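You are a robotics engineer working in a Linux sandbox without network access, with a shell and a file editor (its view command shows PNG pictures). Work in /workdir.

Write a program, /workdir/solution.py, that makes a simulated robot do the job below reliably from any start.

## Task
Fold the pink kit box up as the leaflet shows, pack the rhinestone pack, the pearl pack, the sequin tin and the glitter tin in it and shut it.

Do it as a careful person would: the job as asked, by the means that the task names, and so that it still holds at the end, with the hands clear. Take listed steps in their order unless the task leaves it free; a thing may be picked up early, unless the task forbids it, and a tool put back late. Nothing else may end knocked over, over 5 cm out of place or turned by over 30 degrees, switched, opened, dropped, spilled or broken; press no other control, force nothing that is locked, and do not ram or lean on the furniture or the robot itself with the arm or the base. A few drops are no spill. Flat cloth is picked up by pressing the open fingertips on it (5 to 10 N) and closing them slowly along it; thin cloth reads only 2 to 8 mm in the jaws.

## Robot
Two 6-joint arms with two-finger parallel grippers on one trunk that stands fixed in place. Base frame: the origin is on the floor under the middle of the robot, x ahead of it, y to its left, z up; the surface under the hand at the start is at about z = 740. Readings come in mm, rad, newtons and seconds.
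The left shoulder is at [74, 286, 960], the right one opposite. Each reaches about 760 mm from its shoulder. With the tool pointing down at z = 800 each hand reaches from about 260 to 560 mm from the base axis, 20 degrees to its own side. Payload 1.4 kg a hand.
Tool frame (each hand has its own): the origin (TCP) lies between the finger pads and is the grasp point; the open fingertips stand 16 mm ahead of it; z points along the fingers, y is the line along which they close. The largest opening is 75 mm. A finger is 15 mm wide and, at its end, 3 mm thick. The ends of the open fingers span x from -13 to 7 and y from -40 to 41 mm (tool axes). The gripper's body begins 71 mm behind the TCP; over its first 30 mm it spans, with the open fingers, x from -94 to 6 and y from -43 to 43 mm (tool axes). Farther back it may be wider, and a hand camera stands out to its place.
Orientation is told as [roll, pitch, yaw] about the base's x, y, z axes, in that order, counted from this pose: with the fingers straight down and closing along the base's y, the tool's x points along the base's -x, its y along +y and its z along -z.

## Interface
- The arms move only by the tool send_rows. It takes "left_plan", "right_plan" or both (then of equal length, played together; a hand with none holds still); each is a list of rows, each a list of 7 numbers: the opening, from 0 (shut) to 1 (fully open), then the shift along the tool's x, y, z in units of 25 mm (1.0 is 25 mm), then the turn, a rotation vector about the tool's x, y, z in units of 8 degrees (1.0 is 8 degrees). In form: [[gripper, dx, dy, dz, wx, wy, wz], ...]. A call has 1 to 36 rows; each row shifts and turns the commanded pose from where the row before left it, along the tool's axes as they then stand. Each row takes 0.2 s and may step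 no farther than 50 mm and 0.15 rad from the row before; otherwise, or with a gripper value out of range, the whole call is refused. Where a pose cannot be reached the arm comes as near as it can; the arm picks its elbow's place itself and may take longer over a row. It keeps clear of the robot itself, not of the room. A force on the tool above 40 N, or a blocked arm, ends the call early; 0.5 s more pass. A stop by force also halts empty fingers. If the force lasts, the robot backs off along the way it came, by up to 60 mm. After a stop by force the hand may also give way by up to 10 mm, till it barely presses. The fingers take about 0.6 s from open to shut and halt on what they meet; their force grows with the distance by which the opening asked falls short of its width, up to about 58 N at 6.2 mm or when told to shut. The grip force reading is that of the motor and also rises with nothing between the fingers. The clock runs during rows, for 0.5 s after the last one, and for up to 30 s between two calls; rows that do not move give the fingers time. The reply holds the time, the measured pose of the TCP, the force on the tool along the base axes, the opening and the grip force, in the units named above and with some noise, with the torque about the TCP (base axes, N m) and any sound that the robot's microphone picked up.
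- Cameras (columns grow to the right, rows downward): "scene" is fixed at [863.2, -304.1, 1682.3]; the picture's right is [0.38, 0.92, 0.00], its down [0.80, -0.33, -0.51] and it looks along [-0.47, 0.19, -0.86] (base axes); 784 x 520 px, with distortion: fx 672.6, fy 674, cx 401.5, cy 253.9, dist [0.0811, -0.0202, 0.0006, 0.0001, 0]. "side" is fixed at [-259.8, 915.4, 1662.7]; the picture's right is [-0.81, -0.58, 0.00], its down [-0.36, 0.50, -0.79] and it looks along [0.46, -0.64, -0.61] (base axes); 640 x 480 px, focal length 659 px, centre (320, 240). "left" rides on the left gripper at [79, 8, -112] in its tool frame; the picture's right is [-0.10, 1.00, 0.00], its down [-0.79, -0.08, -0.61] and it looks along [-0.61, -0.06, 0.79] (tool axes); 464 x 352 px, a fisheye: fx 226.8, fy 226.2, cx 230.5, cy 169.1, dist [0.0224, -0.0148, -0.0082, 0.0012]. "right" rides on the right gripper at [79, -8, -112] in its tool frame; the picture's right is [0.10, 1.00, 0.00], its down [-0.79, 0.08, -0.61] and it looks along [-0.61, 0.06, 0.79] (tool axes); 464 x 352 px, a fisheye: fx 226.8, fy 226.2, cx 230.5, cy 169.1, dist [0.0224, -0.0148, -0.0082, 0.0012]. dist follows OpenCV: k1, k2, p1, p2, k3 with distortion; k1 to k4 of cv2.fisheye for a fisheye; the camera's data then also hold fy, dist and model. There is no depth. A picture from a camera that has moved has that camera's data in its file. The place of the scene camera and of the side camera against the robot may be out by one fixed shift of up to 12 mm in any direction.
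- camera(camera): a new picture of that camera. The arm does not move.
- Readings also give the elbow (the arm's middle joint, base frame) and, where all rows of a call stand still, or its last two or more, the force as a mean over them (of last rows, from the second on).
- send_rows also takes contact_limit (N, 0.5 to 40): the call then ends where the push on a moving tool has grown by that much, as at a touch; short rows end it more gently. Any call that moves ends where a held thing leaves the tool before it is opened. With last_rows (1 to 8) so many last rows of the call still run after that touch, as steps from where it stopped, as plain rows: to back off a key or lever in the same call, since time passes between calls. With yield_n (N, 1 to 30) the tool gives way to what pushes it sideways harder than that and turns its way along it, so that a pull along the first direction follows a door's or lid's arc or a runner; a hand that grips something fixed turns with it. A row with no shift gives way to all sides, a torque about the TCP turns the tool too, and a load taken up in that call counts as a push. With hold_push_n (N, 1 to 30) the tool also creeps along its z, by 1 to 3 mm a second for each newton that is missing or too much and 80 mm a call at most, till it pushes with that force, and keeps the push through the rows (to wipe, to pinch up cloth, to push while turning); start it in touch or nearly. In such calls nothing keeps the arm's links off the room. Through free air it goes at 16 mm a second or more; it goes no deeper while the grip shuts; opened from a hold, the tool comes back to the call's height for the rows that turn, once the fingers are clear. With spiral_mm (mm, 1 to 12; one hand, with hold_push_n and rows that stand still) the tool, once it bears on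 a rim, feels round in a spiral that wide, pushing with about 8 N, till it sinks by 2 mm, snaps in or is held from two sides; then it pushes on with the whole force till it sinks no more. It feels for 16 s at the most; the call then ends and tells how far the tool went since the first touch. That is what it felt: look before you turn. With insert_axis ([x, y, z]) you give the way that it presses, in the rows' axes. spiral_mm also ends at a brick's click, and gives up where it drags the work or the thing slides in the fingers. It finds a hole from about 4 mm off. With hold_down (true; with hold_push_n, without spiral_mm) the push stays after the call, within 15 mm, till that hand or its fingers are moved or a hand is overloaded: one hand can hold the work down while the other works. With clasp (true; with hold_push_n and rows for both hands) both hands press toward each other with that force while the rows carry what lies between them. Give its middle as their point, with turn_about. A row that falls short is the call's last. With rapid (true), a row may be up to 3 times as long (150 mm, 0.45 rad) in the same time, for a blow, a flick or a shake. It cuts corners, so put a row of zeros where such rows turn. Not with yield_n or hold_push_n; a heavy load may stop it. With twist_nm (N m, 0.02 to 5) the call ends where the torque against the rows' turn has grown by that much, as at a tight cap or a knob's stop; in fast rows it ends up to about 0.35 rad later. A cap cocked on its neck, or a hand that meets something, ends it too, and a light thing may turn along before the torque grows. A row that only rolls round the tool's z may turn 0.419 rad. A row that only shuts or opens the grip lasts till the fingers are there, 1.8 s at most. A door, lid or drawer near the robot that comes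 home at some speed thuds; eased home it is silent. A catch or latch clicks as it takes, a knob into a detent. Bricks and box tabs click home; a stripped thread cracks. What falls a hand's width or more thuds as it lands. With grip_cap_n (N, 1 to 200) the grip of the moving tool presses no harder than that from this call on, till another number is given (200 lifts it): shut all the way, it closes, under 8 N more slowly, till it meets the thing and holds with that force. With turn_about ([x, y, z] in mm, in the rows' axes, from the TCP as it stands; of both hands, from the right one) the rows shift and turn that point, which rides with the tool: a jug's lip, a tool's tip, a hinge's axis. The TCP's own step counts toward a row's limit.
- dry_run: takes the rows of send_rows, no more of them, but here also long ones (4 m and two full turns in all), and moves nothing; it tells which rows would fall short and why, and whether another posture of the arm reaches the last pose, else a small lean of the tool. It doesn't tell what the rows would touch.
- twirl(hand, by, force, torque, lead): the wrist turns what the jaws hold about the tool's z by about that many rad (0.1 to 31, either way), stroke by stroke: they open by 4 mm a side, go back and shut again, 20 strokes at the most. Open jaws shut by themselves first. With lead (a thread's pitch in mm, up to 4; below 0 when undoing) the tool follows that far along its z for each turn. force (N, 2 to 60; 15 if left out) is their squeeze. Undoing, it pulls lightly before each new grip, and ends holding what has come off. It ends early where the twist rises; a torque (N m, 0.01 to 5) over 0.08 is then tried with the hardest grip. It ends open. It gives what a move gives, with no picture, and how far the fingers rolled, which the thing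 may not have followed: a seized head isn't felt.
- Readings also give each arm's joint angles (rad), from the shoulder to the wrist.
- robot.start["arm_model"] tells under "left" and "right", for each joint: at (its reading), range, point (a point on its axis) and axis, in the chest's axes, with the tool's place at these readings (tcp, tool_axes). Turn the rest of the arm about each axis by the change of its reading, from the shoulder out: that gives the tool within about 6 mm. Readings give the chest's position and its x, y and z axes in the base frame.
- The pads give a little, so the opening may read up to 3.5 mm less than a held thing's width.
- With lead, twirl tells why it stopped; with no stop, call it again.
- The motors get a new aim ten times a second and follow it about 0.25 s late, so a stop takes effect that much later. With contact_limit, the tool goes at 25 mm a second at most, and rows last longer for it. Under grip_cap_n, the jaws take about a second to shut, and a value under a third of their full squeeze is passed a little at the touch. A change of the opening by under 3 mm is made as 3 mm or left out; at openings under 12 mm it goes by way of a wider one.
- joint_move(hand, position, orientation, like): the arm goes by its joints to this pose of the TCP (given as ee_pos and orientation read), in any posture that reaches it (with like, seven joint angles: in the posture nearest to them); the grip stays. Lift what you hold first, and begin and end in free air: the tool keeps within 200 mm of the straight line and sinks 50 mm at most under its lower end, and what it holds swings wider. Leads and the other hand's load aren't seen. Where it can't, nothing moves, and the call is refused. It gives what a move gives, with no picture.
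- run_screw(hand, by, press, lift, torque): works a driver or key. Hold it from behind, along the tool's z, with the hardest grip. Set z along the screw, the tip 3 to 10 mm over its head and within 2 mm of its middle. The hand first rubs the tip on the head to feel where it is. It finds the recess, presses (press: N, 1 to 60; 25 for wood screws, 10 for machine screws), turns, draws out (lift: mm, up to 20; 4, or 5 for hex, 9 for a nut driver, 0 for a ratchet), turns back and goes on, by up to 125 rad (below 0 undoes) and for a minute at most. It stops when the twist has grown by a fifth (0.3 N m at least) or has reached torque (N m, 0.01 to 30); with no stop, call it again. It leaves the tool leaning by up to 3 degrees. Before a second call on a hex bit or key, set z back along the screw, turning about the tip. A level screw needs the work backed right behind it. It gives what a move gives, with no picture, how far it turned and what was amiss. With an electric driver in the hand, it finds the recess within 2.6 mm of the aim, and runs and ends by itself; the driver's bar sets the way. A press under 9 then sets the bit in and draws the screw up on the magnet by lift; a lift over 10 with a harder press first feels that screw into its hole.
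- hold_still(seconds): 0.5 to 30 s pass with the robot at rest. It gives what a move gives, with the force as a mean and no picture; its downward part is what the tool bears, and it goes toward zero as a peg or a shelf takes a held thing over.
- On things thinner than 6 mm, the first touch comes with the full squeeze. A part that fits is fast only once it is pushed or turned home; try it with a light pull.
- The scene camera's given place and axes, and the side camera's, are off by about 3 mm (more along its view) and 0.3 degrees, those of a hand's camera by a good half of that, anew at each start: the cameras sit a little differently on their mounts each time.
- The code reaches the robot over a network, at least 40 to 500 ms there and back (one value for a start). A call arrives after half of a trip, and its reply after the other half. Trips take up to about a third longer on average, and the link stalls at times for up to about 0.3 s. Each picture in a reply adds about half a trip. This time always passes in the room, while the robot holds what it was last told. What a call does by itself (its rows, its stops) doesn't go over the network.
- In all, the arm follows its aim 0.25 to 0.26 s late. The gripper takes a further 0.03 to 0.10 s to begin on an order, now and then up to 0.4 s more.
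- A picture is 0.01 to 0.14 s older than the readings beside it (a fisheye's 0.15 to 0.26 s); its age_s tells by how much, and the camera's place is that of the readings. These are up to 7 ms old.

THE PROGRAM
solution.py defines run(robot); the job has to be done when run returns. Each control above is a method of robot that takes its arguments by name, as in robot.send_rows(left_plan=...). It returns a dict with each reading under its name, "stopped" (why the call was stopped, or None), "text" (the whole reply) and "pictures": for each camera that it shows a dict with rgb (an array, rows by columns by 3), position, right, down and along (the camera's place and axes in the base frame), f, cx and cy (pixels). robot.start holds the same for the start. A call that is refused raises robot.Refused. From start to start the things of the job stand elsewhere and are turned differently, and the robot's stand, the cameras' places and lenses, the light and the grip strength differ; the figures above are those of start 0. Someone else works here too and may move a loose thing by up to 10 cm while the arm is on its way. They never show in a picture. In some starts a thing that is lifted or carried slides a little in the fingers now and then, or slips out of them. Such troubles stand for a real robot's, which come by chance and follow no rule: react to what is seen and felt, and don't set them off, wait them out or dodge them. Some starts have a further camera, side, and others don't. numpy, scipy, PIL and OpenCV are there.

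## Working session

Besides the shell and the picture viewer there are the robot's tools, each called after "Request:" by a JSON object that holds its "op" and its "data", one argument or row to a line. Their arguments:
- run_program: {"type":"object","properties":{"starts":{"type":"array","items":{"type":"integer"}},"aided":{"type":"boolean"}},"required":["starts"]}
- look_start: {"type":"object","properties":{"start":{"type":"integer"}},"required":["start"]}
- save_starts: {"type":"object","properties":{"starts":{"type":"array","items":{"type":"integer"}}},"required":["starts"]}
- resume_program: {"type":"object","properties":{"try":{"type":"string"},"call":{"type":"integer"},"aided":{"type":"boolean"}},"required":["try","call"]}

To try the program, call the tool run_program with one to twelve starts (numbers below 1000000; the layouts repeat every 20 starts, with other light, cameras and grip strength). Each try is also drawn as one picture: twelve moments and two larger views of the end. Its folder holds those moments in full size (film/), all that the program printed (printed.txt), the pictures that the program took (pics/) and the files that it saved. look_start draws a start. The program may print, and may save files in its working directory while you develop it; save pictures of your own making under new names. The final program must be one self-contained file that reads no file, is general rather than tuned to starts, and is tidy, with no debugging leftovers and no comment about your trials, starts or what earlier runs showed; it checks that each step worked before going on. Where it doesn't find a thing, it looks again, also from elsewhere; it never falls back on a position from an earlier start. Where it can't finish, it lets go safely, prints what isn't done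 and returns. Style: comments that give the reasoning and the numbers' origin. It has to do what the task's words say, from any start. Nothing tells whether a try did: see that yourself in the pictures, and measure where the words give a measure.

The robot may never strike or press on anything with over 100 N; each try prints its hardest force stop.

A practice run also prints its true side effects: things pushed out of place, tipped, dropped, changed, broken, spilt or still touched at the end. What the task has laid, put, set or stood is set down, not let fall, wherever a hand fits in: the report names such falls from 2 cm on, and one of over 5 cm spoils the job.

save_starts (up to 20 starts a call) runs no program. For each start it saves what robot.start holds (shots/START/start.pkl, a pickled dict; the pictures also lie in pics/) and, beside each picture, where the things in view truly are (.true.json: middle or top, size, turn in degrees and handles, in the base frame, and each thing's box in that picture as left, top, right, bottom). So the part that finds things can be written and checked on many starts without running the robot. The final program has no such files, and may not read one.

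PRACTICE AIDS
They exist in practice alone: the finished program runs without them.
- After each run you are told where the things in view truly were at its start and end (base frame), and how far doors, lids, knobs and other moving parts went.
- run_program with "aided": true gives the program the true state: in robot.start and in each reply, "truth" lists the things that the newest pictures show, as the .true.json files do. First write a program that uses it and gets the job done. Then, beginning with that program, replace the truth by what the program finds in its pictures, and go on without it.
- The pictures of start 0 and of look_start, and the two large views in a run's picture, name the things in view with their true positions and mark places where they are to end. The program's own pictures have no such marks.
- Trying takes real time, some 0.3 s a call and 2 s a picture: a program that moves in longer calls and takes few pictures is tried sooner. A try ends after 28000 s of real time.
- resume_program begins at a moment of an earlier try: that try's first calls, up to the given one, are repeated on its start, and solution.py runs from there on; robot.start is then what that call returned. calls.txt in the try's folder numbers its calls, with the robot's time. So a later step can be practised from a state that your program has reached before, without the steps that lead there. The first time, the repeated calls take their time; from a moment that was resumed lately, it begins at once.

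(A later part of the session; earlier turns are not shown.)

```bash
cd /workdir && cat src/11_front*
```

```text
# ---------------------------------------------------------------- the ears and the front wall

EARS = ["left back ear", "right back ear", "left front ear", "right front ear"]
FRONT = ["front wall", "wall top", "inner wall"]
LOCKED = dict(zip(FRONT, (89.5, 82, 97)))
FRONT_STATES = [LOCKED] + [dict(zip(FRONT, (wall, *rest))) for wall in np.arange(0, 91, 3.0)
                           for rest in ((1, 1), (10, 4), (20, 6), (35, 10), (50, 12), (50, 35), (50, 60))]
# The shut fingers' outline, up to the height of a wall, in tool axes.
FINGERS = np.array([[x, s * (3 + 0.25 * (16 - z)), z] for x_low, z in ((-10, 16), (-13, 10), (-16, 4), (-20, -3), (-25, -9), (-30, -15), (-36, -21))
                    for x in (5, x_low) for s in (1, -1)])


def leans(arm, point, turns, tilts):
    """Tool axes for working at this point, with the turn and the lean of each."""
    turn, toward, by = grid(turns, np.arange(-90, 91, 30), tilts)
    k, azimuth = (by > 0) | (toward == 0), heading(point - arm.foot)
    return lean(azimuth + 180 + turn[k], azimuth + toward[k], by[k]), turn[k], by[k]


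def standing(R, points):
    """The poses in which the shut fingertips, with these axes, stand on these points."""
    corners = np.array([[x, y, 16] for x in (-10, 5) for y in (-3, 3)]) @ np.swapaxes(R, 1, 2)
    weight = np.exp(2 * (corners[..., 2:].min(1, keepdims=True) - corners[..., 2:]))  # the lowest corners count
    return pose(R, points - (corners * weight).sum(1) / weight.sum(1))


def pins(rig, arm, boxes):
    """Ways to pin the blank to the board with the shut fingertips, on the parts that still lie flat."""
    points = app(boxes[0].T, [(u, s * v, 1.5) for s in (1, -1) for u, v in ((0, 175), (-55, 175), (55, 175), (0, 115), (0, 60))])
    points = points[inside(rig.board, points) > 10]
    R, turn, by = leans(arm, boxes[0].T[:3, 3], np.arange(-90, 91, 30), [0, 12, 24, 36, 48])
    i, j = grid(np.arange(len(R)), np.arange(len(points)))
    G = np.stack([standing(R[i], points[j] + z * Z) for z in (60, 8, 0)], 1)
    return rig.ways(arm, G, (0.15 * by + (by / 20) ** 2 + 0.01 * abs(turn))[i], 0, boxes, [], push=16)


def ear_poses(F, R, follow, angles):
    """The shut fingers against an ear's outer face, 44 mm from its crease F, leaned by follow to point at that face.

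    Also how far the fingers overhang their tips. Pushed high up, the side would give way inward and jam the ear on the floor."""
    poses, overhang = [], 0
    for angle in angles:
        along, across = (F[:3, ::2] @ polar(1, angle + more) for more in (0, 90))
        axes = rot(np.cross(across, Z), follow) @ R
        outline = (FINGERS - TIP) @ np.swapaxes(axes, 1, 2)
        tip = F[:3, 3] + 44 * along
        tip = tip + Z * (LEVEL + 11 - tip[2] - outline[..., 2].min(1, keepdims=True))
        low = outline[..., 2] < 45  # the part that is below the ear's upper edge
        ahead = np.where(low, (tip[:, None] + outline - F[:3, 3]) @ across, -99).max(1)
        poses.append(pose(axes, tip - np.outer(ahead + 1.5, unit(across * [1, 1, 0])) - axes @ TIP))
        ahead = outline @ unit(across * [1, 1, 0])
        overhang += max(0, math.cos(math.radians(angle))) * short(ahead[:, :4].max(1), ahead[:, -4:].max(1) + 5)
    return np.stack(poses, 1), overhang / 4


def plan_ear(rig, box, name, peak):
    F, pairs = box.crease(name), []
    for arm in rig.arms:
        R, turn, by = leans(arm, F[:3, 3], np.arange(-105, 106, 21), [0, 12, 24, 36])
        i, follow = grid(np.arange(len(R)), [0, 11, 22])
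        G, overhang = ear_poses(F, R[i], follow, np.linspace(box.angles[name] - 16, peak, 12))
        G = np.concatenate([shift(58 * Z) @ G[:, :1], G], 1)
        cost = 1.5 * overhang + 0.2 * by[i] + 0.01 * abs(turn[i]) + 500 * short(arm.ik(shift(62 * Z) @ G[:, 6])[1], 0.08)
        if pushers := rig.ways(arm, G, cost, 0, [box, box.folded({PANELS[name][0]: 90})], [overhang, follow], but=[name]):
            pairs += rig.pairs(pushers, pins(rig, rig.other(arm), [box, box.folded({name: 90})]))
    return best(pairs, f"fold the {name}")


def fold_ear(rig, name):
    """An ear that stays under 87 degrees stands in the way of its wall, so it is bent nearly flat against its side."""
    side, bends = PANELS[name][0], 0
    for tried in tries(7, f"the {name} does not stay in"):
        with rig.recovering():
            if tried:
                point = app(rig.box.crease(name), [0, 0, 20])
                rig.look([rig.peer(point, 220 * Z + 60 * rig.box.crease(name)[:3, 0])], any_angle(side, 50, 96), any_angle(name))
                if rig.box.angles[name] >= 89 - 2 * bends:
                    return
            way = bring(rig, lambda box: plan_ear(rig, box, name, 162 + 3 * bends), good=32)
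            arm, holder = way.arm, way.holder.arm
            rig.park(arm)
            rig.travel(holder, way.holder.poses[0], 0)
            holder.to(way.holder.poses[1], 15).to(way.holder.poses[2], 4, -3 * Z).to(push=-16 * Z)
            rig.play()
            rig.travel(arm, way.poses[0], 0)
            arm.to(way.poses[1], 12).to()
            for i, force in enumerate(np.linspace(1.6, 0.4, 11), 2):  # what the crease takes
                arm.to(way.poses[i], 6, force * unit((app(way.poses[i], TIP) - app(way.poses[i - 1], TIP)) * [1, 1, 0]))
                if i == 6:
                    rig.play()
                    if np.linalg.norm(arm.lag()) > 20:  # it has caught on the floor; from a fresh start it gets by
                        break
            else:
                rig.play()
                rig.wait(8)
                rig.box, bends = rig.box.folded({name: 92}), bends + 1
            for G in way.poses[i - 1:min(5, i - 4):-1]:
                arm.to(G, 12, 0 * Z)
            arm.to(shift(62 * Z) @ arm.goal, 15)
            rig.play()
            rig.release(holder, 0, 60)


def fold_ears(rig):
    for name in EARS:
        fold_ear(rig, name)


def look_at_front(rig):
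    """From above the tray, both the outline of the front and the face of its inner wall show."""
    offset = rig.box.T[:3, :3] @ [-60, 50, 260]
    rig.look([rig.peer(app(rig.box.T, [0, -90, 20]), offset)], FRONT_STATES, *[any_angle(name, 50, 96) for name in SIDES])


def along_crease(rig, arm, box, name, path, width, but, **more):
    """Ways to take the inner fingertip across the middle of a crease. Each step of the path: x, z, tilt, opening."""
    flip, roll = grid([1, -1], ROLLS[:5])
    G = np.stack([jaws_at(box.crease(name), 0, flip, roll, tilt, opening, x, z) for x, z, tilt, opening in path], 1)
    return rig.ways(arm, G, 0.4 * abs(roll), width, [box], [flip, roll], but=but, **more)


def plan_raise(rig, box):
    """One hand tips the blank up by a side, about the lid's end, so that a finger of the other gets under the front."""
    sweep = [(135, 75, -50, 0), (135, 26, -50, 0), (95, 26, -50, 0), (55, 32, -50, 0), (22, 42, -45, 0), (-4, 46, -38, 0)]
    pairs = []
    for arm in rig.arms:
        holders = []
        for name in SIDES:
            angle = min(box.angles[name], 75)
            then = [(rolled(box.T, 349, -7), angle), (np.eye(4), angle), (np.eye(4), 92)]
            holders += side_grips(rig, rig.other(arm), box, name, then, [45, 30, 0])
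        workers = along_crease(rig, arm, box, "front wall", sweep, 0, FRONT + EARS[2:])
        pairs += rig.pairs(workers, sorted(holders, key=lambda way: way.score))
    return best(pairs, "raise the front wall")


def raise_front(rig):
    for tried in tries(5, "the front wall does not stay up"):
        with rig.recovering():
            if tried:
                look_at_front(rig)
                if rig.box.angles["front wall"] > 44 - 4 * tried:
                    return
            way = bring(rig, lambda box: plan_raise(rig, box), good=25)
            arm, holder, sweep, hold = way.arm, way.holder.arm, way.poses, way.holder.poses
            inward = rig.box.T[:3, 1]
            rig.park(arm)
            rig.grip(way.holder)
            holder.to(hold[2], 8)
            rig.play()
            rig.travel(arm, sweep[0], 0)
            arm.to(sweep[1], 12).to(sweep[2], 8)
            rig.play()
            holder.to(hold[3], 6).to(push=-14 * Z - 1.5 * inward)
            rig.play()
            arm.to(sweep[3], 7, 1.5 * inward).to(sweep[4], 8, 2.5 * inward)
            rig.play()
            holder.to(hold[4], 5)
            arm.to(shift(np.clip(holder.lag() @ inward, 0, 15) * inward) @ sweep[5], 6)  # the blank gives way a little
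            rig.play()
            rig.wait(6)
            rig.box = rig.box.folded(dict(zip(FRONT, (52, 8, 2))) | {way.holder.choice[0]: 80})
            arm.to(sweep[4], 8, 0 * Z).to(sweep[3], 8).to(sweep[2], 12).to(sweep[0], 15)
            rig.play()
            rig.release(holder, way.holder.width)


# The inner fingertip's way over the front wall and down its inner side, which takes the inner wall along:
# x and z from the crease, tilt, opening, then the push inward and down.
ROLL_OVER = [(-8, 80, -22, 65, 1, 0), (-25, 72, -15, 65, 2, 2), (-34, 56, -10, 65, 2, 4), (-32, 42, -5, 55, 1, 6),
             (-29, 30, 0, 36, 0, 7), (-26, 12, 0, 30, 0, 7), (-16, 6, 0, 19, 0, 4)]


def plan_roll(rig, box):
    """The side that leans out more is held upright, or its ear would stand above the front wall's upper crease."""
    start = min(box.angles["front wall"], 70) - 14
    entry = [(*polar(130, start + 8), -50, 0)] + [(*polar(80, angle), np.clip(angle - 92, -54, -22), 0) for angle in np.linspace(start, 96, 5)]
    path = entry + [step[:4] for step in ROLL_OVER] + [(-3.5, 85, 0, 35)]
    side, pairs = min(SIDES, key=box.angles.get), []
    for arm in rig.arms:
        workers = along_crease(rig, arm, box, "front wall", path, 45, FRONT + EARS[2:] + ["base"], push=10)
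        pairs += rig.pairs(workers, side_grips(rig, rig.other(arm), box, side, [(np.eye(4), 90)], [45, 30, 0]))
    return best(pairs, "roll the inner wall over")


def straighten(rig, name):
    """Bending an ear pushes its side out. Pushed upright, the side comes back to the best angle that it has had."""
    def plan(box):
        return best([way for arm in rig.arms for way in side_grips(rig, arm, box, name, [(np.eye(4), 93)], [0, 30, -30])], f"grip the {name}")

    way = bring(rig, plan)
    rig.park(rig.other(way.arm))
    rig.grip(way)
    way.arm.to(way.poses[2], 5).to(push=-12 * Z)
    rig.play()
    rig.wait(4)
    rig.box = rig.box.folded({name: 80})
    rig.release(way.arm, way.width)


def roll_over(rig, way):
    arm, holder, F = way.arm, way.holder.arm, rig.box.crease("front wall")

    def move(x, z, tilt, width, inward, down, grip=None, step=6, rows=1, **options):
        """The inner wall slips from the fingers as it snaps round, which the robot reports with a stop."""
        with contextlib.suppress(Slipped):
            holder.to(way.holder.poses[2], 5, -12 * Z)
            arm.to(jaws_at(F, 0, *way.choice, tilt, width, x, z), step, -inward * F[:3, 0] - down * Z, width if grip is None else grip, rows)
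            rig.play(**options)

    rig.park(arm)
    rig.grip(way.holder)
    holder.to(way.holder.poses[2], 5).to(push=-12 * Z)
    rig.play()
    rig.travel(arm, way.poses[0], 0)
    for G in way.poses[1:6]:
        arm.to(G, 8)
    more = 0
    for x, z, tilt, width, inward, down in ROLL_OVER:
        move(x, z, tilt, width, inward, down + more, rows=4)
        while arm.lag()[2] > 6 and down + more < 20:
            more += 3
            move(x, z, tilt, width, inward, down + more)
    move(-3.5, 6, 0, 0, 0, 3, step=3, rows=3)
    rig.wait(2)
    # The tabs now stand just above their slots. A light grip that slides down both walls takes them in.
    for squeeze, push in ((10, 15), (16, 20)):
        move(-10.5, 14, 0, 14, 0, 0, rows=3)
        move(-10.5, 36, 0, 14, 0, 0)
        move(-3.5, 36, 0, 0, 0, 0, rows=6, grip_cap_n=squeeze)
        move(-3.5, 22, 0, 0, 0, push, step=3)
        rig.wait(1)
        arm.to(push=0 * Z)
    arm.to(grip=30, rows=3)
    rig.play(grip_cap_n=200)
    rig.box = rig.box.folded(LOCKED | dict.fromkeys(SIDES + EARS[2:], 89.5))
    rig.release(arm, 30, 60)
    rig.release(holder, way.holder.width)


def lock_front(rig):
    """Unlocked, the front wall springs back by 30 degrees or more."""
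    for tried in tries(5, "the front wall does not lock"):
        with rig.recovering():
            if tried:
                look_at_front(rig)
                angles = rig.box.angles
                if angles["front wall"] > 82 and angles["wall top"] + angles["inner wall"] > 150:
                    rig.box = rig.box.folded(LOCKED | dict.fromkeys(SIDES + EARS[2:], 89.5))
                    return
            if rig.box.angles["front wall"] < 28:
                raise_front(rig)
            if rig.box.angles[free := max(SIDES, key=rig.box.angles.get)] < 77 or tried:
                straighten(rig, free)
            roll_over(rig, bring(rig, lambda box: plan_roll(rig, box)))
```

```bash
cd /workdir && cat src/00_head* src/01_geo* src/02_arm* src/04_box*
```

```text
"""Folds the pink kit box, packs the two packs and the two tins in it and shuts it.

The program keeps a model of the box (its place and the angle of every crease) and fits it to the
pictures after every step. The flat blank also serves as the target on which the cameras and both
arms are calibrated. Folded card springs back, so flaps are bent well past their place and held
there; only the lid's flap is left springy, since its push on the front wall keeps the lid shut.
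Lengths are in mm, forces in N, and angles in degrees unless they belong to joints.
"""
import collections
import contextlib
import functools
import itertools
import math

import cv2
import numpy as np
from scipy.optimize import least_squares
from scipy.spatial.transform import Rotation

# ---------------------------------------------------------------- geometry

X, Y, Z = np.eye(3)
DOWN = np.diag([-1.0, 1.0, -1.0])  # the tool's axes at orientation [0, 0, 0]


class Failed(Exception):
    """A step cannot be done, or did not work."""


class Stopped(Failed):
    """The robot ended a move early."""


class Slipped(Stopped):
    """The robot ended a move because what was between the fingers has left them."""


def unit(v):
    v = np.asarray(v, float)
    return v / np.linalg.norm(v, axis=-1, keepdims=True)


def expm(w):
    return Rotation.from_rotvec(w).as_matrix()


def rotvec(R):
    return Rotation.from_matrix(R).as_rotvec()


def spin(axis, angle):
    """Rotation(s) about the x, y or z axis (0, 1, 2), in rad."""
    angle = np.asarray(angle, float)
    R = np.zeros(angle.shape + (3, 3))
    i, j = (axis + 1) % 3, (axis + 2) % 3
    R[..., axis, axis] = 1
    R[..., i, i] = R[..., j, j] = np.cos(angle)
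    R[..., j, i] = np.sin(angle)
    R[..., i, j] = -R[..., j, i]
    return R


def rot(axis, degrees):
    return expm(np.multiply.outer(np.radians(degrees), unit(axis)))


def pose(R, p):
    R, p = np.asarray(R, float), np.asarray(p, float)
    T = np.zeros(np.broadcast_shapes(R.shape[:-2], p.shape[:-1]) + (4, 4))
    T[..., :3, :3], T[..., :3, 3], T[..., 3, 3] = R, p, 1
    return T


def shift(p):
    return pose(np.eye(3), p)


def twist(x):
    return pose(expm(x[3:]), x[:3])


def inv(T):
    R = np.swapaxes(T[..., :3, :3], -1, -2)
    return pose(R, -(R @ T[..., :3, 3:])[..., 0])


def app(T, p):
    """Point(s) p moved by the pose(s) T."""
    p = np.asarray(p, float)
    if p.ndim == 1:
        return T[..., :3, :3] @ p + T[..., :3, 3]
    return p @ np.swapaxes(T[..., :3, :3], -1, -2) + T[..., None, :3, 3]


def square(M):
    """The rotation nearest to a matrix of rounded axes."""
    U, _, V = np.linalg.svd(M)
    return U @ V


def between(A, B, t):
    """Pose(s) at the fraction(s) t of the straight way from A to B."""
    turn = np.multiply.outer(t, rotvec(A[:3, :3].T @ B[:3, :3]))
    return pose(A[:3, :3] @ expm(turn), A[:3, 3] + np.multiply.outer(t, B[:3, 3] - A[:3, 3]))


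def gap(A, B):
    """Distance (mm) and angle (rad) between two poses."""
    return np.linalg.norm(A[:3, 3] - B[:3, 3]), np.linalg.norm(rotvec(A[:3, :3].T @ B[:3, :3]))


def heading(v):
    return math.degrees(math.atan2(v[1], v[0]))


def wrap(degrees):
    return (degrees + 180) % 360 - 180


def polar(radius, degrees):
    return radius * np.array([math.cos(math.radians(degrees)), math.sin(math.radians(degrees))])


def grid(*axes):
    """All combinations of these values, one flat array for each axis."""
    return [g.ravel() for g in np.meshgrid(*axes, indexing="ij")]


def lean(x_heading, toward=0, by=0):
    """Tool axes: x points to x_heading, then the fingers are leaned so that they point toward that heading."""
    x_heading, toward, by = np.radians(np.broadcast_arrays(x_heading, toward, by))
    return spin(2, toward) @ spin(1, -by) @ spin(2, x_heading - toward + math.pi) @ DOWN


def hinged(F, degrees):
    """The motion that folds about the crease F by this angle."""
    return F @ pose(spin(1, -math.radians(degrees)), np.zeros(3)) @ inv(F)


def rolled(T, v, degrees):
    """The motion that tips a box about the line across it at this v, on the underside of its card."""
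    line = T @ shift([0, v, -1.5])
    return line @ pose(rot(X, degrees), np.zeros(3)) @ inv(line)


def short(value, wanted):
    return np.maximum(wanted - value, 0)


def apart(middles, radii, other_middles, other_radii):
    """The least distance between two sets of balls."""
    squares = ((middles ** 2).sum(-1)[..., :, None] + (other_middles ** 2).sum(-1)[..., None, :]
               - 2 * middles @ np.swapaxes(other_middles, -1, -2))
    return (np.sqrt(np.maximum(squares, 0)) - radii[:, None] - other_radii).min((-1, -2))


# ---------------------------------------------------------------- the arms

JOINTS = [0, 1, 3, 4, 5, 6]  # the third of the seven readings is a dummy
AXES = (2, 1, 1, 1, 0, 2)  # yaw, three pitches, swing, roll
STIFFNESS = np.array([80, 80, 80, 10, 10, 10])  # N m per rad of the joints' servos
LAG = np.array([4, 15, 11, 10, 8, 7]) / 1000  # rad by which friction holds each joint back
TIP = np.array([-2.5, 0, 16])  # the middle of the fingertips' ends, in tool axes

# The readings come from the motors, so the true hand lies elsewhere. What explains that, with the
# spread expected of each part: joint zeros, joint scales, sag (rad per m of lever), backlash,
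# the place of the arm's foot and that of the tool.
ERROR_SPREAD = np.r_[[0.03, 0.03, 0.03, 0.07, 0.05, 0.05], [0.008] * 6, [0.01, 0.02, 0.02, 0.08, 0.08, 0.08],
                     [0.0015] * 6, [25.0] * 3, [0.012] * 3, [1.5] * 3, [0.006] * 3]
ERROR_MEAN = np.r_[[0, 0.01, 0.01, 0.04, 0, 0], [0] * 12, [-0.0027, -0.001, -0.001, -0.0015, -0.0005, -0.0005],
                   [20, 0, 0], [0] * 9]

# Balls that cover an arm: link (upper arm, forearm, two wrist links), place on the link, radius.
ARM_BALLS = np.array([
    [1, 130, 0, 0, 35], [1, 200, 0, 0, 35], [1, 264, 0, 0, 45], [2, 40, 0, 40, 40], [2, 90, 0, 38, 32],
    [2, 140, 0, 22, 35], [2, 195, 0, 12, 32], [2, 255, 0, -2, 49], [3, 39, 0, -26, 28], [3, 70, 0, -79, 34],
    [3, 19, 0, -79, 31], [4, 0, 0, 0, 33], [4, 0, 0, -32, 32]], float)
# Balls that cover the hand, in tool axes: place, radius, and how the ball moves with the jaws.
HAND_BALLS = np.array(
    [[-42, 0, -108, 32, 0], [84, 0, -116, 14, 0], [55, 0, -122, 8, 0], [25, 0, -128, 8, 0]]
    + [[x, s * y, z, r, s * jaw] for s in (1, -1) for x, y, z, r, jaw in [
        (-78, 27, -86, 17, 0), (-44, 27, -86, 17, 0), (-10, 27, -86, 17, 0),
        (-6, 14, -58, 14, 1), (-32, 13, -58, 14, 1), (-58, 11, -60, 13, 1), (-84, 9, -62, 11, 1),
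        (-4, 9, -34, 10, 1), (-22, 8, -32, 10, 1), (-40, 7, -40, 9, 1),
        (0, 5, -14, 6, 1), (-12, 5, -14, 6, 1), (-24, 5, -17, 6, 1), (1, 3, 0, 4, 1), (-13, 3, -1, 4, 1)]], float)


class Arm:
    """One arm: its kinematics, its errors as far as they are known, and what it was last told."""

    def __init__(self, start, hand):
        self.hand, self.side = hand, 1 if hand == "left" else -1
        self.take_model(start["arm_model"][hand], pose(square(np.array(start["chest axes"]).T), start["chest position"]))
        self.set_errors(np.zeros(len(ERROR_MEAN)))
        self.grip = 75.0
        self.touch = TIP  # where on the tool it pushes
        self.way = np.zeros(6)  # the way each joint last turned
        self.shots = []
        self.read(start)
        self.rebase()
        self.mount = inv(self.command) @ Cam(start["pictures"][hand]).T

    def take_model(self, model, chest):
        """Brings the given joints into the form: yaw, three pitches in one plane, swing, roll."""
        points = app(chest, np.array(model["point"])[JOINTS])
        axes = unit(np.array(model["axis"])[JOINTS] @ chest[:3, :3].T)
        tool = chest @ pose(square(np.array(model["tool_axes"]).T), model["tcp"])
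        self.q0, self.limits = np.array(model["at"])[JOINTS], np.array(model["range"])[JOINTS]
        out = np.cross(axes[1], Z)
        out *= np.sign(out @ (points[3] - points[0]))
        self.foot = points[0] * [1, 1, 0]
        plane = pose(spin(2, math.atan2(out[1], out[0])), self.foot)
        p, a, tool = app(inv(plane), points), axes @ plane[:3, :3], inv(plane) @ tool
        forward = a[4] * np.sign(a[4] @ (p[4] - p[3]))
        wrist = p[4] + forward * (forward @ (p[5] - p[4]))  # where the last two axes cross
        pitch = [math.atan2(-v[2], v[0]) for v in (p[2] - p[1], p[3] - p[2], forward)]
        hand = spin(1, -pitch[2]) @ tool[:3, :3] @ DOWN
        self.t0 = np.array([math.atan2(out[1], out[0]), pitch[0], pitch[1] - pitch[0], pitch[2] - pitch[1],
                            math.atan2(-hand[1, 2], hand[2, 2]), math.atan2(-hand[0, 1], hand[0, 0])])
        self.sign = np.sign([a[0, 2], a[1, 1], a[2, 1], a[3, 1], a[4] @ forward, -a[5] @ tool[:3, 2]])
        self.steps = np.array([self.foot, p[1] * [1, 0, 1], X * np.linalg.norm(p[2] - p[1]), X * np.linalg.norm(p[3] - p[2]),
                               spin(1, -pitch[2]) @ (wrist - p[3]) * [1, 0, 1], np.zeros(3)])
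        self.tool = np.eye(4)
        self.tool = inv(self.links(self.q0)[5]) @ plane @ tool

    def set_errors(self, e):
        self.errors = e
        self.backlash = e[18:24]
        self.foot_error = shift(self.foot + 900 * Z) @ twist(e[24:30]) @ shift(-self.foot - 900 * Z)
        self.tool_error = twist(e[30:36])

    def read(self, reply):
        self.motors = np.array(reply[self.hand + "_joint angles"])[JOINTS]
        self.width = reply[self.hand + "_width"]
        self.squeeze = reply[self.hand + "_grasp_force"]

    def rebase(self):
        """After a stop the robot takes the measured pose as its command."""
        self.sent = self.q, np.zeros(3), self.width if self.grip else 0.0
        self.command = self.nominal(self.motors)
        self.cancel()

    def cancel(self):
        """Forgets the rows that were queued but not sent."""
        self.queue = []
        self.q_goal, self.push, self.grip = self.sent

    @property
    def q(self):
        return self.motors + self.backlash * self.way

    @property
    def pose(self):
        return self.fk(self.q)

    @property
    def goal(self):
        return self.fk(self.q_goal)

    def links(self, q):
        t = self.t0 + self.sign * (np.asarray(q) - self.q0)
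        frames, T = [], np.eye(4)
        for i, axis in enumerate(AXES):
            T = T @ pose(spin(axis, t[..., i]), self.steps[i])
            frames.append(T)
        return frames

    def nominal(self, q):
        """The tool's pose as the robot reckons it."""
        return self.links(q)[5] @ self.tool

    def levers(self, q):
        """Lever (m) of the hand's weight about each joint."""
        frames = self.links(q)
        weight = app(frames[5] @ self.tool, [-35, 0, -110])
        return self.sign * np.stack([(np.cross(weight - T[..., :3, 3], -Z) * T[..., :3, axis]).sum(-1)
                                     for T, axis in zip(frames, AXES)], -1) / 1000

    def bend(self, q):
        e = self.errors
        return e[:6] + e[6:12] * (q - self.q0) + e[12:18] * self.levers(q)

    def true_links(self, q):
        return [self.foot_error @ T for T in self.links(q + self.bend(q))]

    def fk(self, q):
        """The tool's true pose."""
        return self.true_links(q)[5] @ self.tool @ self.tool_error

    def ik(self, G):
        """Joint angles for true pose(s), and how far (rad) they stay from the joints' ends."""
        F = inv(self.foot_error) @ G @ inv(self.tool @ self.tool_error)
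        w = F[..., :3, 3] - self.foot
        yaw = np.arctan2(w[..., 1], w[..., 0])
        R = spin(2, -yaw) @ F[..., :3, :3]
        pitch = np.arctan2(R[..., 0, 2], R[..., 2, 2])
        swing = np.arcsin(np.clip(-R[..., 1, 2], -1, 1))
        roll = np.arctan2(R[..., 1, 0], R[..., 1, 1])
        offset = spin(1, pitch) @ self.steps[4] + self.steps[1]
        out, down = np.hypot(w[..., 0], w[..., 1]) - offset[..., 0], offset[..., 2] - w[..., 2]
        l1, l2 = self.steps[2, 0], self.steps[3, 0]
        stretch = (out ** 2 + down ** 2 - l1 ** 2 - l2 ** 2) / (2 * l1 * l2)
        elbow = np.arccos(np.clip(stretch, -1, 1))
        shoulder = np.arctan2(down, out) - np.arctan2(l2 * np.sin(elbow), l1 + l2 * np.cos(elbow))
        t = np.stack([yaw, shoulder, elbow, pitch - shoulder - elbow, swing, roll], -1)
        true = self.q0 + self.sign * (t - self.t0)
        q = true - self.bend(true - self.bend(true))
        spare = np.minimum(q - self.limits[:, 0], self.limits[:, 1] - q).min(-1)
        # A straight elbow counts as an end, and so does a wrist that is truly bent back by 79 degrees: it may jam there.
        return q, np.min([spare, 3 * (0.97 - stretch), 2.6 * (1.38 - true[..., 3])], 0)

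    def balls(self, q, width, nominal=False):
        """Middles and radii of the balls that cover arm and hand."""
        frames = self.links(q) if nominal else self.true_links(q)
        arm = [app(frames[int(b[0])], b[1:4])[..., None, :] for b in ARM_BALLS]
        hand = HAND_BALLS[:, :3] + np.outer(HAND_BALLS[:, 4] * width / 2, Y)
        return np.concatenate(arm + [app(frames[5] @ self.tool, hand)], -2), np.r_[ARM_BALLS[:, 4], HAND_BALLS[:, 3]]

    def line(self, A, B, step):
        """Joint angles, one set a row, along the straight line between two poses."""
        distance, angle = gap(A, B)
        n = max(1, math.ceil(distance / step - 0.05), math.ceil(angle / min(0.1, step / 100)))
        q, spare = self.ik(between(A, B, np.arange(1, n + 1) / n))
        if spare.min() < min(0.035, self.ik(A)[1] - 0.01):
            raise Failed(f"the {self.hand} arm does not reach {B[:3, 3].round()}")
        return list(q)

    def swing(self, q0, q1, step=40):
        """Joint angles, one set a row, straight in the joints."""
        distance, angle = gap(self.fk(q0), self.fk(q1))
        n = max(1, math.ceil(1.2 * distance / step), math.ceil(angle / 0.09), math.ceil(np.abs(q1 - q0).max() / 0.1))
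        return list(np.linspace(q0, q1, n + 1)[1:])

    def add(self, path, push=None, grip=None):
        """Queues these joint angles. The push (N) and the opening (mm) change evenly on the way."""
        start = np.r_[self.push, self.grip]
        self.push = self.push if push is None else np.asarray(push, float)
        self.grip = self.grip if grip is None else grip
        for q, rest in zip(path, np.linspace(start, np.r_[self.push, self.grip], len(path) + 1)[1:]):
            self.queue.append((q, rest[:3], rest[3]))
        self.q_goal = self.queue[-1][0]
        return self

    def to(self, G=None, step=30, push=None, grip=None, rows=1):
        """Queues a straight move, in rows that change the push by 3 N at most."""
        A = self.goal
        G = A if G is None else G
        rows = max(rows, 0 if push is None else math.ceil(np.linalg.norm(push - self.push) / 3))
        path = self.line(A, G, step)
        if len(path) < rows:
            path = list(self.ik(between(A, G, np.arange(1, rows + 1) / rows))[0])
        return self.add(path, push, grip)

    def give(self, q, push):
        """How far the soft joints are bent by pushing with this force at the fingertip."""
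        frames = self.true_links(q)
        tip = app(frames[5] @ self.tool, self.touch)
        torques = [(np.cross(tip - T[..., :3, 3], push) * T[..., :3, axis]).sum(-1) for T, axis in zip(frames, AXES)]
        return self.sign * np.stack(torques, -1) / 1000 / STIFFNESS

    def lead(self, q, push):
        """How far the commanded pose has to run ahead of the hand to make this push."""
        return np.linalg.norm((self.nominal(q + self.give(q, push)) - self.nominal(q))[..., :3, 3], axis=-1)

    def lag(self):
        """By how much the fingertips have stayed behind their goal."""
        return app(self.pose, TIP) - app(self.goal, TIP)

    def rows(self, count):
        """The next rows of the queue. Each joint is told more by what friction, backlash and the push take."""
        rows, steps, self.queue = [], self.queue[:count], self.queue[count:]
        for q, push, grip in steps + steps[-1:] * (count - len(steps)):
            self.way = np.clip(self.way + (q - self.sent[0]) / 0.002, -1, 1)
            self.sent = q, push, grip
            T = self.nominal(np.clip(q + (LAG - self.backlash) * self.way + self.give(q, push),
                                     self.limits[:, 0] + 0.02, self.limits[:, 1] - 0.02))
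            distance, angle = gap(self.command, T)
            T = between(self.command, T, min(1, 49 / max(distance, 1e-6), 0.147 / max(angle, 1e-6)))
            step, self.command = inv(self.command) @ T, T
            rows.append([float(v) for v in np.r_[np.clip(grip / 75, 0, 1), step[:3, 3] / 25,
                                                 np.degrees(rotvec(step[:3, :3])) / 8]])
        return rows

    def calibrate(self):
        """Fits the errors to the shots: tool poses seen by the hand camera, each with its weight matrix."""
        motors, ways, seen, weights = (np.array(x) for x in zip(*self.shots))
        unseen, at_start = inv(seen), self.nominal(self.q0)[:3, 3]

        def misfit(x):
            self.set_errors(ERROR_MEAN + x * ERROR_SPREAD)
            T = self.fk(np.vstack([motors + self.backlash * ways, self.q0]))
            D = unseen @ T[:-1]
            e = weights @ np.concatenate([D[:, :3, 3], rotvec(D[:, :3, :3])], 1)[..., None]
            # In the start posture the fingertips are only some millimetres from their reading.
            return np.r_[e.ravel(), (T[-1, :3, 3] - at_start) / 7, x]

        fit = least_squares(misfit, (self.errors - ERROR_MEAN) / ERROR_SPREAD, loss="soft_l1", f_scale=2.5)
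        left_over = np.linalg.norm(misfit(fit.x)[:6 * len(seen)].reshape(-1, 6), axis=1)
        if len(seen) > 4 and left_over.max() > 15:  # that picture was misread
            del self.shots[left_over.argmax()]
            self.calibrate()


# ---------------------------------------------------------------- the box

# The flat blank, in mm from the middle of its base and of the card's 3 mm: u across, v toward the lid.
# Each panel: the panel it hangs on, a point on the crease, the heading away from the crease, its outline.
def mirrored(half):
    return half + [(-u, v) for u, v in half[::-1]]


PANELS = {
    "base": (None, (0, 0), 0, mirrored([(81.5, -86.5), (81.5, 86.5)])),
    "front wall": ("base", (0, -86.5), -90, mirrored([(80.5, -139.5), (80.5, -86.5)])),
    "wall top": ("front wall", (0, -139.5), -90, mirrored([(79.7, -146.5), (79.7, -139.5)])),
    "inner wall": ("wall top", (0, -146.5), -90, mirrored(
        [(26, -197), (29, -200), (61, -200), (64, -197), (76, -197), (79.5, -146.5)])),
    "back wall": ("base", (0, 86.5), 90, mirrored([(80.5, 86.5), (80.5, 139.5)])),
    "lid": ("back wall", (0, 139.5), 90, mirrored([(76.5, 139.5), (76.5, 303)])),
    "lid flap": ("lid", (0, 303), 90, mirrored([(73, 303), (59.3, 349.3)])),
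}
for _name, _s in (("left", -1), ("right", 1)):
    for _part, (_parent, _at, _out, _shape) in {
        " side": ("base", (81.5, 0), 90 - 90 * _s, [(81.5, -83), (134.4, -83), (134.4, 84.5), (81.5, 84.5)]),
        " front ear": (_name + " side", (108, -83), -90, [(84.5, -142.7), (122.3, -142.7), (132.7, -122.7), (132.7, -83), (84.5, -83)]),
        " back ear": (_name + " side", (108, 84.5), 90, [(84.5, 84.5), (132.7, 84.5), (132.7, 124.7), (122.3, 144.3), (84.5, 144.3)]),
        " lid wing": ("lid", (75.5, 225), 90 - 90 * _s, [(75.5, 146), (87.7, 150), (96.3, 156.7), (110, 175), (121, 196.7),
                                                         (121, 281.3), (75.5, 298.6)]),
    }.items():
        PANELS[_name + _part] = (_parent, (_s * _at[0], _at[1]), _out, [(_s * u, v) for u, v in _shape][::_s])
CREASES = {name: pose(rot(Z, out), (*at, 0)) for name, (_, at, out, _) in PANELS.items()}


def carried(name):
    """This panel and all that hang on it."""
    return [name] + [n for child in PANELS if PANELS[child][0] == name for n in carried(child)]


class Box:
    """The box as it is believed to be: the pose of its base and the angle of each crease."""

    def __init__(self, T, angles=None):
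        self.T = T
        self.angles = dict.fromkeys(PANELS, 0.0) | (angles or {})

    def folded(self, angles):
        return Box(self.T, self.angles | angles)

    def frames(self):
        """For each panel, the pose that takes its place on the flat blank to its place in the room."""
        frames = {None: self.T}
        for name, (parent, *_) in PANELS.items():
            fold = pose(spin(1, -math.radians(self.angles[name])), np.zeros(3))
            frames[name] = frames[parent] @ CREASES[name] @ fold @ inv(CREASES[name])
        del frames[None]
        return frames

    def crease(self, name):
        """A frame on the crease: x toward the panel where it lies unfolded, z the way that it folds."""
        return self.frames()[PANELS[name][0]] @ CREASES[name]

    def outlines(self):
        """The corners of each panel."""
        return {name: app(T, np.pad(PANELS[name][3], ((0, 0), (0, 1)))) for name, T in self.frames().items()}

    def room(self, middles, radii, but=()):
        """How far these balls stay from the card."""
        least = np.full(middles.shape[:-2], np.inf)
        for name, T in self.frames().items():
            if name not in but:
                p, outline = app(inv(T), middles), np.array(PANELS[name][3])
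                beside = np.maximum(np.maximum(outline.min(0) - p[..., :2], p[..., :2] - outline.max(0)), 0)
                least = np.minimum(least, (np.sqrt((beside ** 2).sum(-1) + p[..., 2] ** 2) - radii - 1.5).min(-1))
        return least
```

```bash
cd /workdir && cat src/07_rig* src/09_drag*
```

```text
# ---------------------------------------------------------------- moving and looking

# One way to do a step: the arm, its poses and joint angles in turn, its opening, the numbers that were
# chosen, and the way in which the other hand holds the box meanwhile. A lower score is better.
Way = collections.namedtuple("Way", "score arm poses q width choice holder", defaults=[None])
AIM = unit([-0.3, 0, 0.95])  # in tool axes, the middle of what a hand's camera sees beyond the fingers


def best(ways, what):
    if not ways:
        raise Failed(f"no arm can {what}")
    return min(ways, key=lambda way: way.score)


def trunk_room(middles, radii):
    """How far the wrist and the hand stay from the bar that carries the arms."""
    return (np.hypot(np.maximum(middles[..., 0] - 162, 0), np.maximum(middles[..., 2] - 860, 0)) - radii)[..., 7:].min(-1)


class Rig:
    """Moves the arms and takes the pictures. It keeps what is known of the box, the board and the things."""

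    def __init__(self, robot):
        self.robot = robot
        self.arms = self.left, self.right = Arm(robot.start, "left"), Arm(robot.start, "right")
        self.eyes = {name: None for name in ("scene", "side") if name in robot.start["pictures"]}  # their true poses
        self.box = self.board = None
        self.things = kit()

    def other(self, arm):
        return self.right if arm is self.left else self.left

    def call(self, control, **arguments):
        reply = getattr(self.robot, control)(**arguments)
        for arm in self.arms if control != "camera" else []:
            arm.read(reply)
        return reply

    def play(self, **options):
        """Sends the queued rows of both arms."""
        while arms := [arm for arm in self.arms if arm.queue]:
            count = min(36, max(len(arm.queue) for arm in arms))
            try:
                reply = self.call("send_rows", **{arm.hand + "_plan": arm.rows(count) for arm in arms}, **options)
                trouble = reply["stopped"] or next((reply[key] for key in reply if "out of reach" in key), None)
            except self.robot.Refused as refusal:
                trouble = str(refusal)
            if trouble:
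                self.resync()
                raise (Slipped if "left the tool" in trouble else Stopped)(trouble)

    def resync(self):
        """Rows are relative, and after a stop their starting point is unknown. A move by joints sets it anew."""
        for arm in self.arms:
            arm.rebase()
        for arm in self.arms:
            with contextlib.suppress(self.robot.Refused):
                self.call("joint_move", hand=arm.hand, position=arm.command[:3, 3].tolist(), like=np.insert(arm.motors, 2, 0).tolist(),
                          orientation=Rotation.from_matrix(arm.command[:3, :3] @ DOWN).as_euler("xyz").tolist())

    def wait(self, seconds):
        self.call("hold_still", seconds=seconds)

    def room(self, arm, middles, radii):
        """How far these balls stay from the robot's trunk and shoulder, the leaflet and the table."""
        x, y, z = np.moveaxis(middles, -1, 0)
        u, v, height = np.moveaxis(app(inv(self.board), middles), -1, 0)
        shoulder = (np.hypot(x - 70, y - arm.side * 295) - radii - 55)[..., 8:]
        # The leaflet stands beyond the middle of the board's far edge and leans away from it.
        leaflet = np.maximum((BOARD[0] + 15 - u) * 0.9 + (height + 10) * 0.42, abs(v + 35) - 260) - radii
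        table = (z - LEVEL - 1.5 - radii)[..., radii > 9]
        return np.min([trunk_room(middles, radii), shoulder.min(-1), leaflet.min(-1), table.min(-1)], 0)

    def card_room(self, box, middles, radii, but=()):
        """How far these balls stay from the box and from the things."""
        things = [thing for thing in self.things if thing.T is not None and thing.name not in but]
        return np.min([box.room(middles, radii, but)] + [thing.room(box, middles, radii) for thing in things], 0)

    def mutual(self, arm, q, width, other_q, other_width):
        """How far the arms stay from each other, in truth and as the robot reckons, which guards only the wrists."""
        other, n = self.other(arm), len(ARM_BALLS) + 4
        (a, r), (b, s) = arm.balls(q, width, nominal=True), other.balls(other_q, other_width, nominal=True)
        return np.minimum(apart(*arm.balls(q, width), *other.balls(other_q, other_width)),
                          apart(a[..., :n, :], r[:n], b[..., :n, :], s[:n]))

    def ways(self, arm, G, cost, width, boxes, choices, but=(), push=0, near=slice(None)):
        """Those of the candidates G, each a series of poses, that are in reach and clear: the best first.

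        The poses picked by near are checked against the boxes, but for the panels that are to be touched."""
        q, spare = arm.ik(G)
        k = np.flatnonzero(spare.min(1) > 0.08)
        if not len(k):
            return []
        q, spare = q[k], spare[k].min(1)
        middles, radii = arm.balls(q, width)
        # The robot checks the command against its trunk, and to push, the command lies beyond the hand.
        commanded = trunk_room(*arm.balls(q + arm.give(q, -push * Z), width, nominal=True)) - 5
        room = np.minimum(self.room(arm, middles, radii), commanded).min(1)
        card = np.min([self.card_room(box, middles[:, near], radii, but) for box in boxes], (0, 2))
        score = (cost[k] + 60 * short(spare, 0.3) + 0.5 * short(room, 20) + 10 * short(room, 6)
                 + 2 * short(card, 8) + 20 * short(card, 1))
        return [Way(score[i], arm, G[k[i]], q[i], width, [c[k[i]] for c in choices])
                for i in np.argsort(score) if room[i] > 0 and card[i] > -1]

    def pairs(self, workers, holders):
        """The best of the workers' ways, each with the best holder's way that keeps clear of it."""
        pairs, holders = [], holders[:400]
        q, scores = np.array([holder.q[-1] for holder in holders]), np.array([holder.score for holder in holders])
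        for way in workers[:14] if holders else []:
            if any(pair.score < way.score + scores[0] for pair in pairs):
                break
            clear = np.min([self.mutual(holders[0].arm, q, holders[0].width, at, way.width) for at in way.q[::-2]], 0)
            total = way.score + scores + 0.4 * short(clear, 30) + 10 * short(clear, 10)
            if clear[total.argmin()] > 0:
                pairs.append(way._replace(score=total.min(), holder=holders[total.argmin()]))
        return pairs

    def travel(self, arm, G, grip=None, floor=830):
        """Up, over and down to G by the lowest way that is clear. The fingertips end 12 mm below the hand's balls."""
        other, width, start = self.other(arm), max(arm.grip, grip or 0), arm.goal

        def lowest(q):
            middles, radii = arm.balls(q, 75)
            return (middles[:, 2] - radii).min()

        def clearance(path):
            """Where the way begins or ends close to something, it only has to lead away from that."""
            q = np.array(path)
            balls, places = arm.balls(q, width), arm.fk(q)[:, :3, 3]
            clear = np.min([self.room(arm, *balls), self.card_room(self.box, *balls) - 12,
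                            self.mutual(arm, q, width, other.q, other.width)], 0)
            excused = [short(clear[end] + 0.1 * np.linalg.norm(places - places[end], axis=1), 15) for end in (0, -1)]
            return (clear + np.maximum(*excused)).min()

        def above(T, height, pull):
            """Far out, the arm gets higher only by drawing in."""
            return shift(short(lowest(arm.ik(T)[0]), height) * (Z + pull * unit((arm.foot - T[:3, 3]) * [1, 1, 0]))) @ T

        found = []
        for rise, aside, pull in sorted(itertools.product((0, 35, 80, 140, 210), (0, 0.15, 0.32, 0.5), (0, 0.7)),
                                        key=lambda c: c[0] + 350 * c[1] + 30 * c[2]):
            with contextlib.suppress(Failed):
                high = above(G, floor + rise, pull)
                up, down = arm.line(start, above(start, floor + rise, pull), 25), arm.line(high, G, 20)
                middle = (up[-1] + arm.ik(high)[0]) / 2
                middle[0] += arm.sign[0] * arm.side * aside
                while lowest(middle) < floor + rise and middle[1] > arm.limits[1, 0] + 0.1:
                    middle[1] -= 0.04
                over = arm.swing(up[-1], middle) + arm.swing(middle, arm.ik(high)[0])
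                clear = clearance([arm.q_goal] + up + over + down)
                found.append((clear - 0.01 * rise, up, over, down))
                if clear > 12:
                    break
        clear, up, over, down = max(found, key=lambda way: way[0], default=(-1, [], [], []))
        if clear < 0:
            raise Failed(f"no clear way for the {arm.hand} arm to {G[:3, 3].round()}")
        arm.add(up, 0 * Z).add(over, grip=grip).add(down).touch = TIP
        self.play()

    def park(self, *arms):
        """High up on its own side, where it neither hides the box nor is in the other arm's way."""
        for arm in arms:
            G = pose(lean(180 + arm.side * 10, arm.side * 10, 10), [300, arm.side * 400 + 30, 930])
            if gap(arm.goal, G)[0] > 25:
                self.travel(arm, G)

    def grip(self, way):
        """Comes in along the fingers and shuts them on a wall."""
        self.travel(way.arm, way.poses[0], way.width)
        way.arm.to(way.poses[1], 12).to(grip=0, rows=4)
        self.play()

    def release(self, arm, opening, back=55):
        """Ends the push first, since the hand would drop as the fingers open, and draws back along them."""
        arm.to(push=0 * Z).to(grip=opening, rows=3).to(arm.goal @ shift(-back * Z), 15)
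        self.play()

    def let_go(self):
        """Takes both hands off whatever they may touch."""
        for arm in self.arms:
            arm.cancel()
        for arm in self.arms:
            for back in (60, 30, 10):
                with contextlib.suppress(Failed):
                    if arm.push.any() or self.box and self.card_room(self.box, *arm.balls(arm.q, arm.width)) < 30:
                        self.release(arm, min(75, arm.width + 18), back)
                    break
                arm.cancel()

    @contextlib.contextmanager
    def recovering(self):
        try:
            yield
        except Failed as trouble:
            print("letting go:", trouble)
            self.let_go()

    def prepare(self, camera, picture):
        view = View(picture, [np.concatenate(parts) for parts in zip(*(arm.balls(arm.q, arm.width) for arm in self.arms))])
        if camera not in self.eyes:
            arm = self.left if camera == "left" else self.right
            view.T = view.given = arm.pose @ inv(arm.nominal(arm.motors)) @ view.T
            view.doubt = (1.5, 0.004)
        elif self.eyes[camera] is not None:
            view.T = view.given = self.eyes[camera]
            view.doubt = (0.4, 0.0006)
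        return view

    def view(self, camera):
        if camera not in self.eyes:
            self.wait(0.5)  # a hand's picture is older than the readings
        return self.prepare(camera, self.call("camera", camera=camera)["pictures"][camera])

    def fixed_views(self):
        return [self.view(camera) for camera in self.eyes]

    def peer(self, point, offset):
        """A picture of this point by whichever hand's camera gets nearest to that offset from it."""
        ways = []
        for arm in self.arms:
            azimuth = heading(point - arm.foot)
            turn, toward, by, back = grid(np.arange(-120, 121, 20), [-60, 0, 60], [0, 15, 30], [0, 50, 100])
            R, eye = lean(azimuth + 180 + turn, azimuth + toward, by), point + offset - np.outer(back, np.r_[polar(1, azimuth), 0])
            off_aim = np.degrees(np.arccos(np.clip((R @ AIM * unit(point - eye)).sum(1), -1, 1)))
            G = pose(R, eye - R @ arm.mount[:3, 3])
            cost = 0.5 * off_aim + 0.15 * back + 0.02 * abs(turn) + 0.02 * np.linalg.norm(G[:, :3, 3] - arm.goal[:3, 3], axis=1)
            ways += self.ways(arm, np.stack([G @ shift(30 * Z), G], 1), cost, 75, [self.box], [])[:1]
        way = best(ways, "look there")
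        self.park(self.other(way.arm))
        self.travel(way.arm, way.poses[-1], 75)
        return self.view(way.arm.hand)

    def look(self, views=(), *doubts, only=NAMES):
        """Finds the box anew. Each doubt is a list of ways in which some of its creases may now stand."""
        views = list(views) + self.fixed_views()
        named = {name for choices in doubts for name in choices[0]}
        sure = [name for name in only if not any(name in carried(n) for n in named)]
        box, share = fit_box(self.box, views, [], 10, (14, 8, 4, 2), sure)
        if share < 0.55:  # it may have been moved
            for view in views:
                view.T = view.given
            elsewhere, more = fit_box(search_box(views, self.box, 130, 30), views, [], 10, (14, 8, 4, 2), sure)
            box, share = fit_box(elsewhere if more > share + 0.1 else box, views, [], 4, (4, 2), sure)
        if share < 0.3:
            raise Failed("the box is not seen")
        for choices in doubts:
            box = best_choice(box, views, choices)
        fitted, _ = fit_box(box, views, [name for name in only if name in named or box.angles[name] > 3], 4, (5, 3, 2), only)
        self.box = Box(fitted.T, box.angles | {name: max(0.0, fitted.angles[name]) for name in named})
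        return views


def tries(count, complaint):
    yield from range(count)
    raise Failed(complaint)


# ---------------------------------------------------------------- holding and sliding the box

SIDES = ["left side", "right side"]
ROLLS = [0, -10, 10, -20, 20, -30, 30]


def jaws_at(F, y, flip, roll, tilt, width, x, z):
    """The jaws across a crease F, with the tip of the inner pad at (x, y, z).

    Tilt leans the fingers to point outward, roll leans them along the crease, flip turns the hand round."""
    y, flip, roll, tilt, width, x, z = np.broadcast_arrays(y, flip, roll, tilt, width, x, z)
    upright = lean(90 * flip)
    R = spin(1, -np.radians(tilt)) @ spin(0, np.radians(roll)) @ upright
    corner = np.where(roll == 0, -2.5, np.where(roll * flip < 0, 5, -10))  # the lowest place on the fingertip's end
    tip = np.stack([corner, -np.sign(upright[..., 0, 1]) * width / 2, 16 + 0 * corner], -1)
    return F @ pose(R, np.stack([x, y, z], -1) - (R @ tip[..., None])[..., 0])


def side_grips(rig, arm, box, name, then, places, height=18):
    """Ways to take a side by its faces, and then to give the box each of these motions and the side each angle."""
    F = box.crease(name)
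    v, flip, roll = grid(places, [1, -1], ROLLS)
    upright = jaws_at(F, v * np.sign(F[:3, 1] @ box.T[:3, 1]), flip, roll, 0, 0, 0, height)
    G = [motion @ hinged(F, angle - 90) @ upright for motion, angle in [(np.eye(4), box.angles[name])] + then]
    G = np.stack([G[0] @ shift(-50 * Z)] + G, 1)
    reach = arm.ik(G[:, -1] @ shift(-55 * Z))[1]  # to draw back at the end
    cost = 0.1 * abs(roll) + 0.1 * abs(v - places[0]) + 500 * short(reach, 0.08)
    return rig.ways(arm, G, cost, 28, [box], [[name] * len(v)], but=[name, "base"], near=slice(2))


def plan_drag(rig, T):
    """The box is slid by a side that is up, with that side 2 mm off the board. The grip is above what is packed."""
    box, ways = rig.box, []
    motions = [shift(2 * Z) @ between(box.T, T, t) @ inv(box.T) for t in (0, 0.5, 1)] + [T @ inv(box.T)]
    for arm, name in itertools.product(rig.arms, SIDES):
        if box.angles[name] > 55:
            ways += side_grips(rig, arm, box, name, [(motion, box.angles[name]) for motion in motions], [0, 25, -25], 24)[:1]
    return best(ways, "slide the box there")


def drag(rig, T):
    way = plan_drag(rig, T)
    rig.park(rig.other(way.arm))
    rig.grip(way)
    for G in way.poses[2:]:
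        way.arm.to(G, 8)
    rig.play()
    way.arm.to(shift(-way.arm.lag() * [1, 1, 0]) @ way.arm.goal, 4)  # friction has held it back
    rig.play()
    way.arm.q_goal = way.arm.q
    rig.box = Box(T, rig.box.angles)
    rig.release(way.arm, way.width)
    rig.look([rig.view(way.arm.hand)])


def sites(rig, middle):
    """Places on the board to which the box can slide without meeting anything, the nearest to the middle first."""
    box = rig.box
    skew = heading(rig.board[:3, 0])  # the box may also turn from the board's way toward the robot's
    u, v, yaw = grid(np.arange(-75, 76, 15), np.arange(-300, 161, 15), np.arange(min(0, -skew) - 10, max(0, -skew) + 15, 10))
    T = rig.board @ pose(spin(2, np.radians(yaw)), np.column_stack([u, v, 0 * u]))
    T = T[np.argsort(np.linalg.norm(T[:, :2, 3] - middle, axis=1) + 2 * abs(yaw + skew) + abs(yaw))]
    shape = Box(np.eye(4), box.angles)
    corners = app(T, np.vstack(list(shape.outlines().values())))
    raised = np.where(corners[..., 2] > LEVEL + 20, corners[..., 0], np.inf)
    T = T[(app(inv(rig.board), corners)[..., 0].max(1) < BOARD[0] + 22) & (raised.min(1) > 185)]  # the leaflet and the trunk
    loose = [app(thing.T, thing.corners[::2] * [1, 1, 0]) for thing in rig.things if thing.T is not None and thing.in_box is None]
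    points = np.vstack(loose + [np.zeros(3)])
    for site in T:
        room = shape.room(app(inv(between(box.T, site, np.linspace(0, 1, 9))), points), np.full(len(points), 9))
        if room.min() > min(12, room[0] - 1):
            yield site


def score(plan, box):
    try:
        return plan(box).score
    except Failed:
        return np.inf


def choose_site(rig, plan, middle=(400, 80), good=14):
    """The score of the place at which the plan works best, and that place: None if the box had better stay."""
    found = [(score(plan, rig.box), None)]
    for site in itertools.islice(sites(rig, middle), 300) if max(rig.box.angles[name] for name in SIDES) > 55 else []:
        if found[-1][0] < good or len(found) > 12:
            break
        if (there := score(plan, Box(site, rig.box.angles))) < np.inf:
            with contextlib.suppress(Failed):
                found.append((there + 0.2 * plan_drag(rig, site).score, site))
    return min(found, key=lambda place: place[0] + (0 if place[1] is None else 8))


def bring(rig, plan, middle=(400, 80), good=14):
    """The plan's way, after the box has been slid to a better place for it if need be."""
    if choose_site(rig, plan, middle, good)[1] is not None:
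        rig.park(*rig.arms)
        views = rig.look()
        for thing in rig.things:  # someone may have moved them
            if thing.in_box is None:
                thing.find(views, rig.board, rig.box)
        if (site := choose_site(rig, plan, middle, good)[1]) is not None:
            drag(rig, site)
    return plan(rig.box)
```

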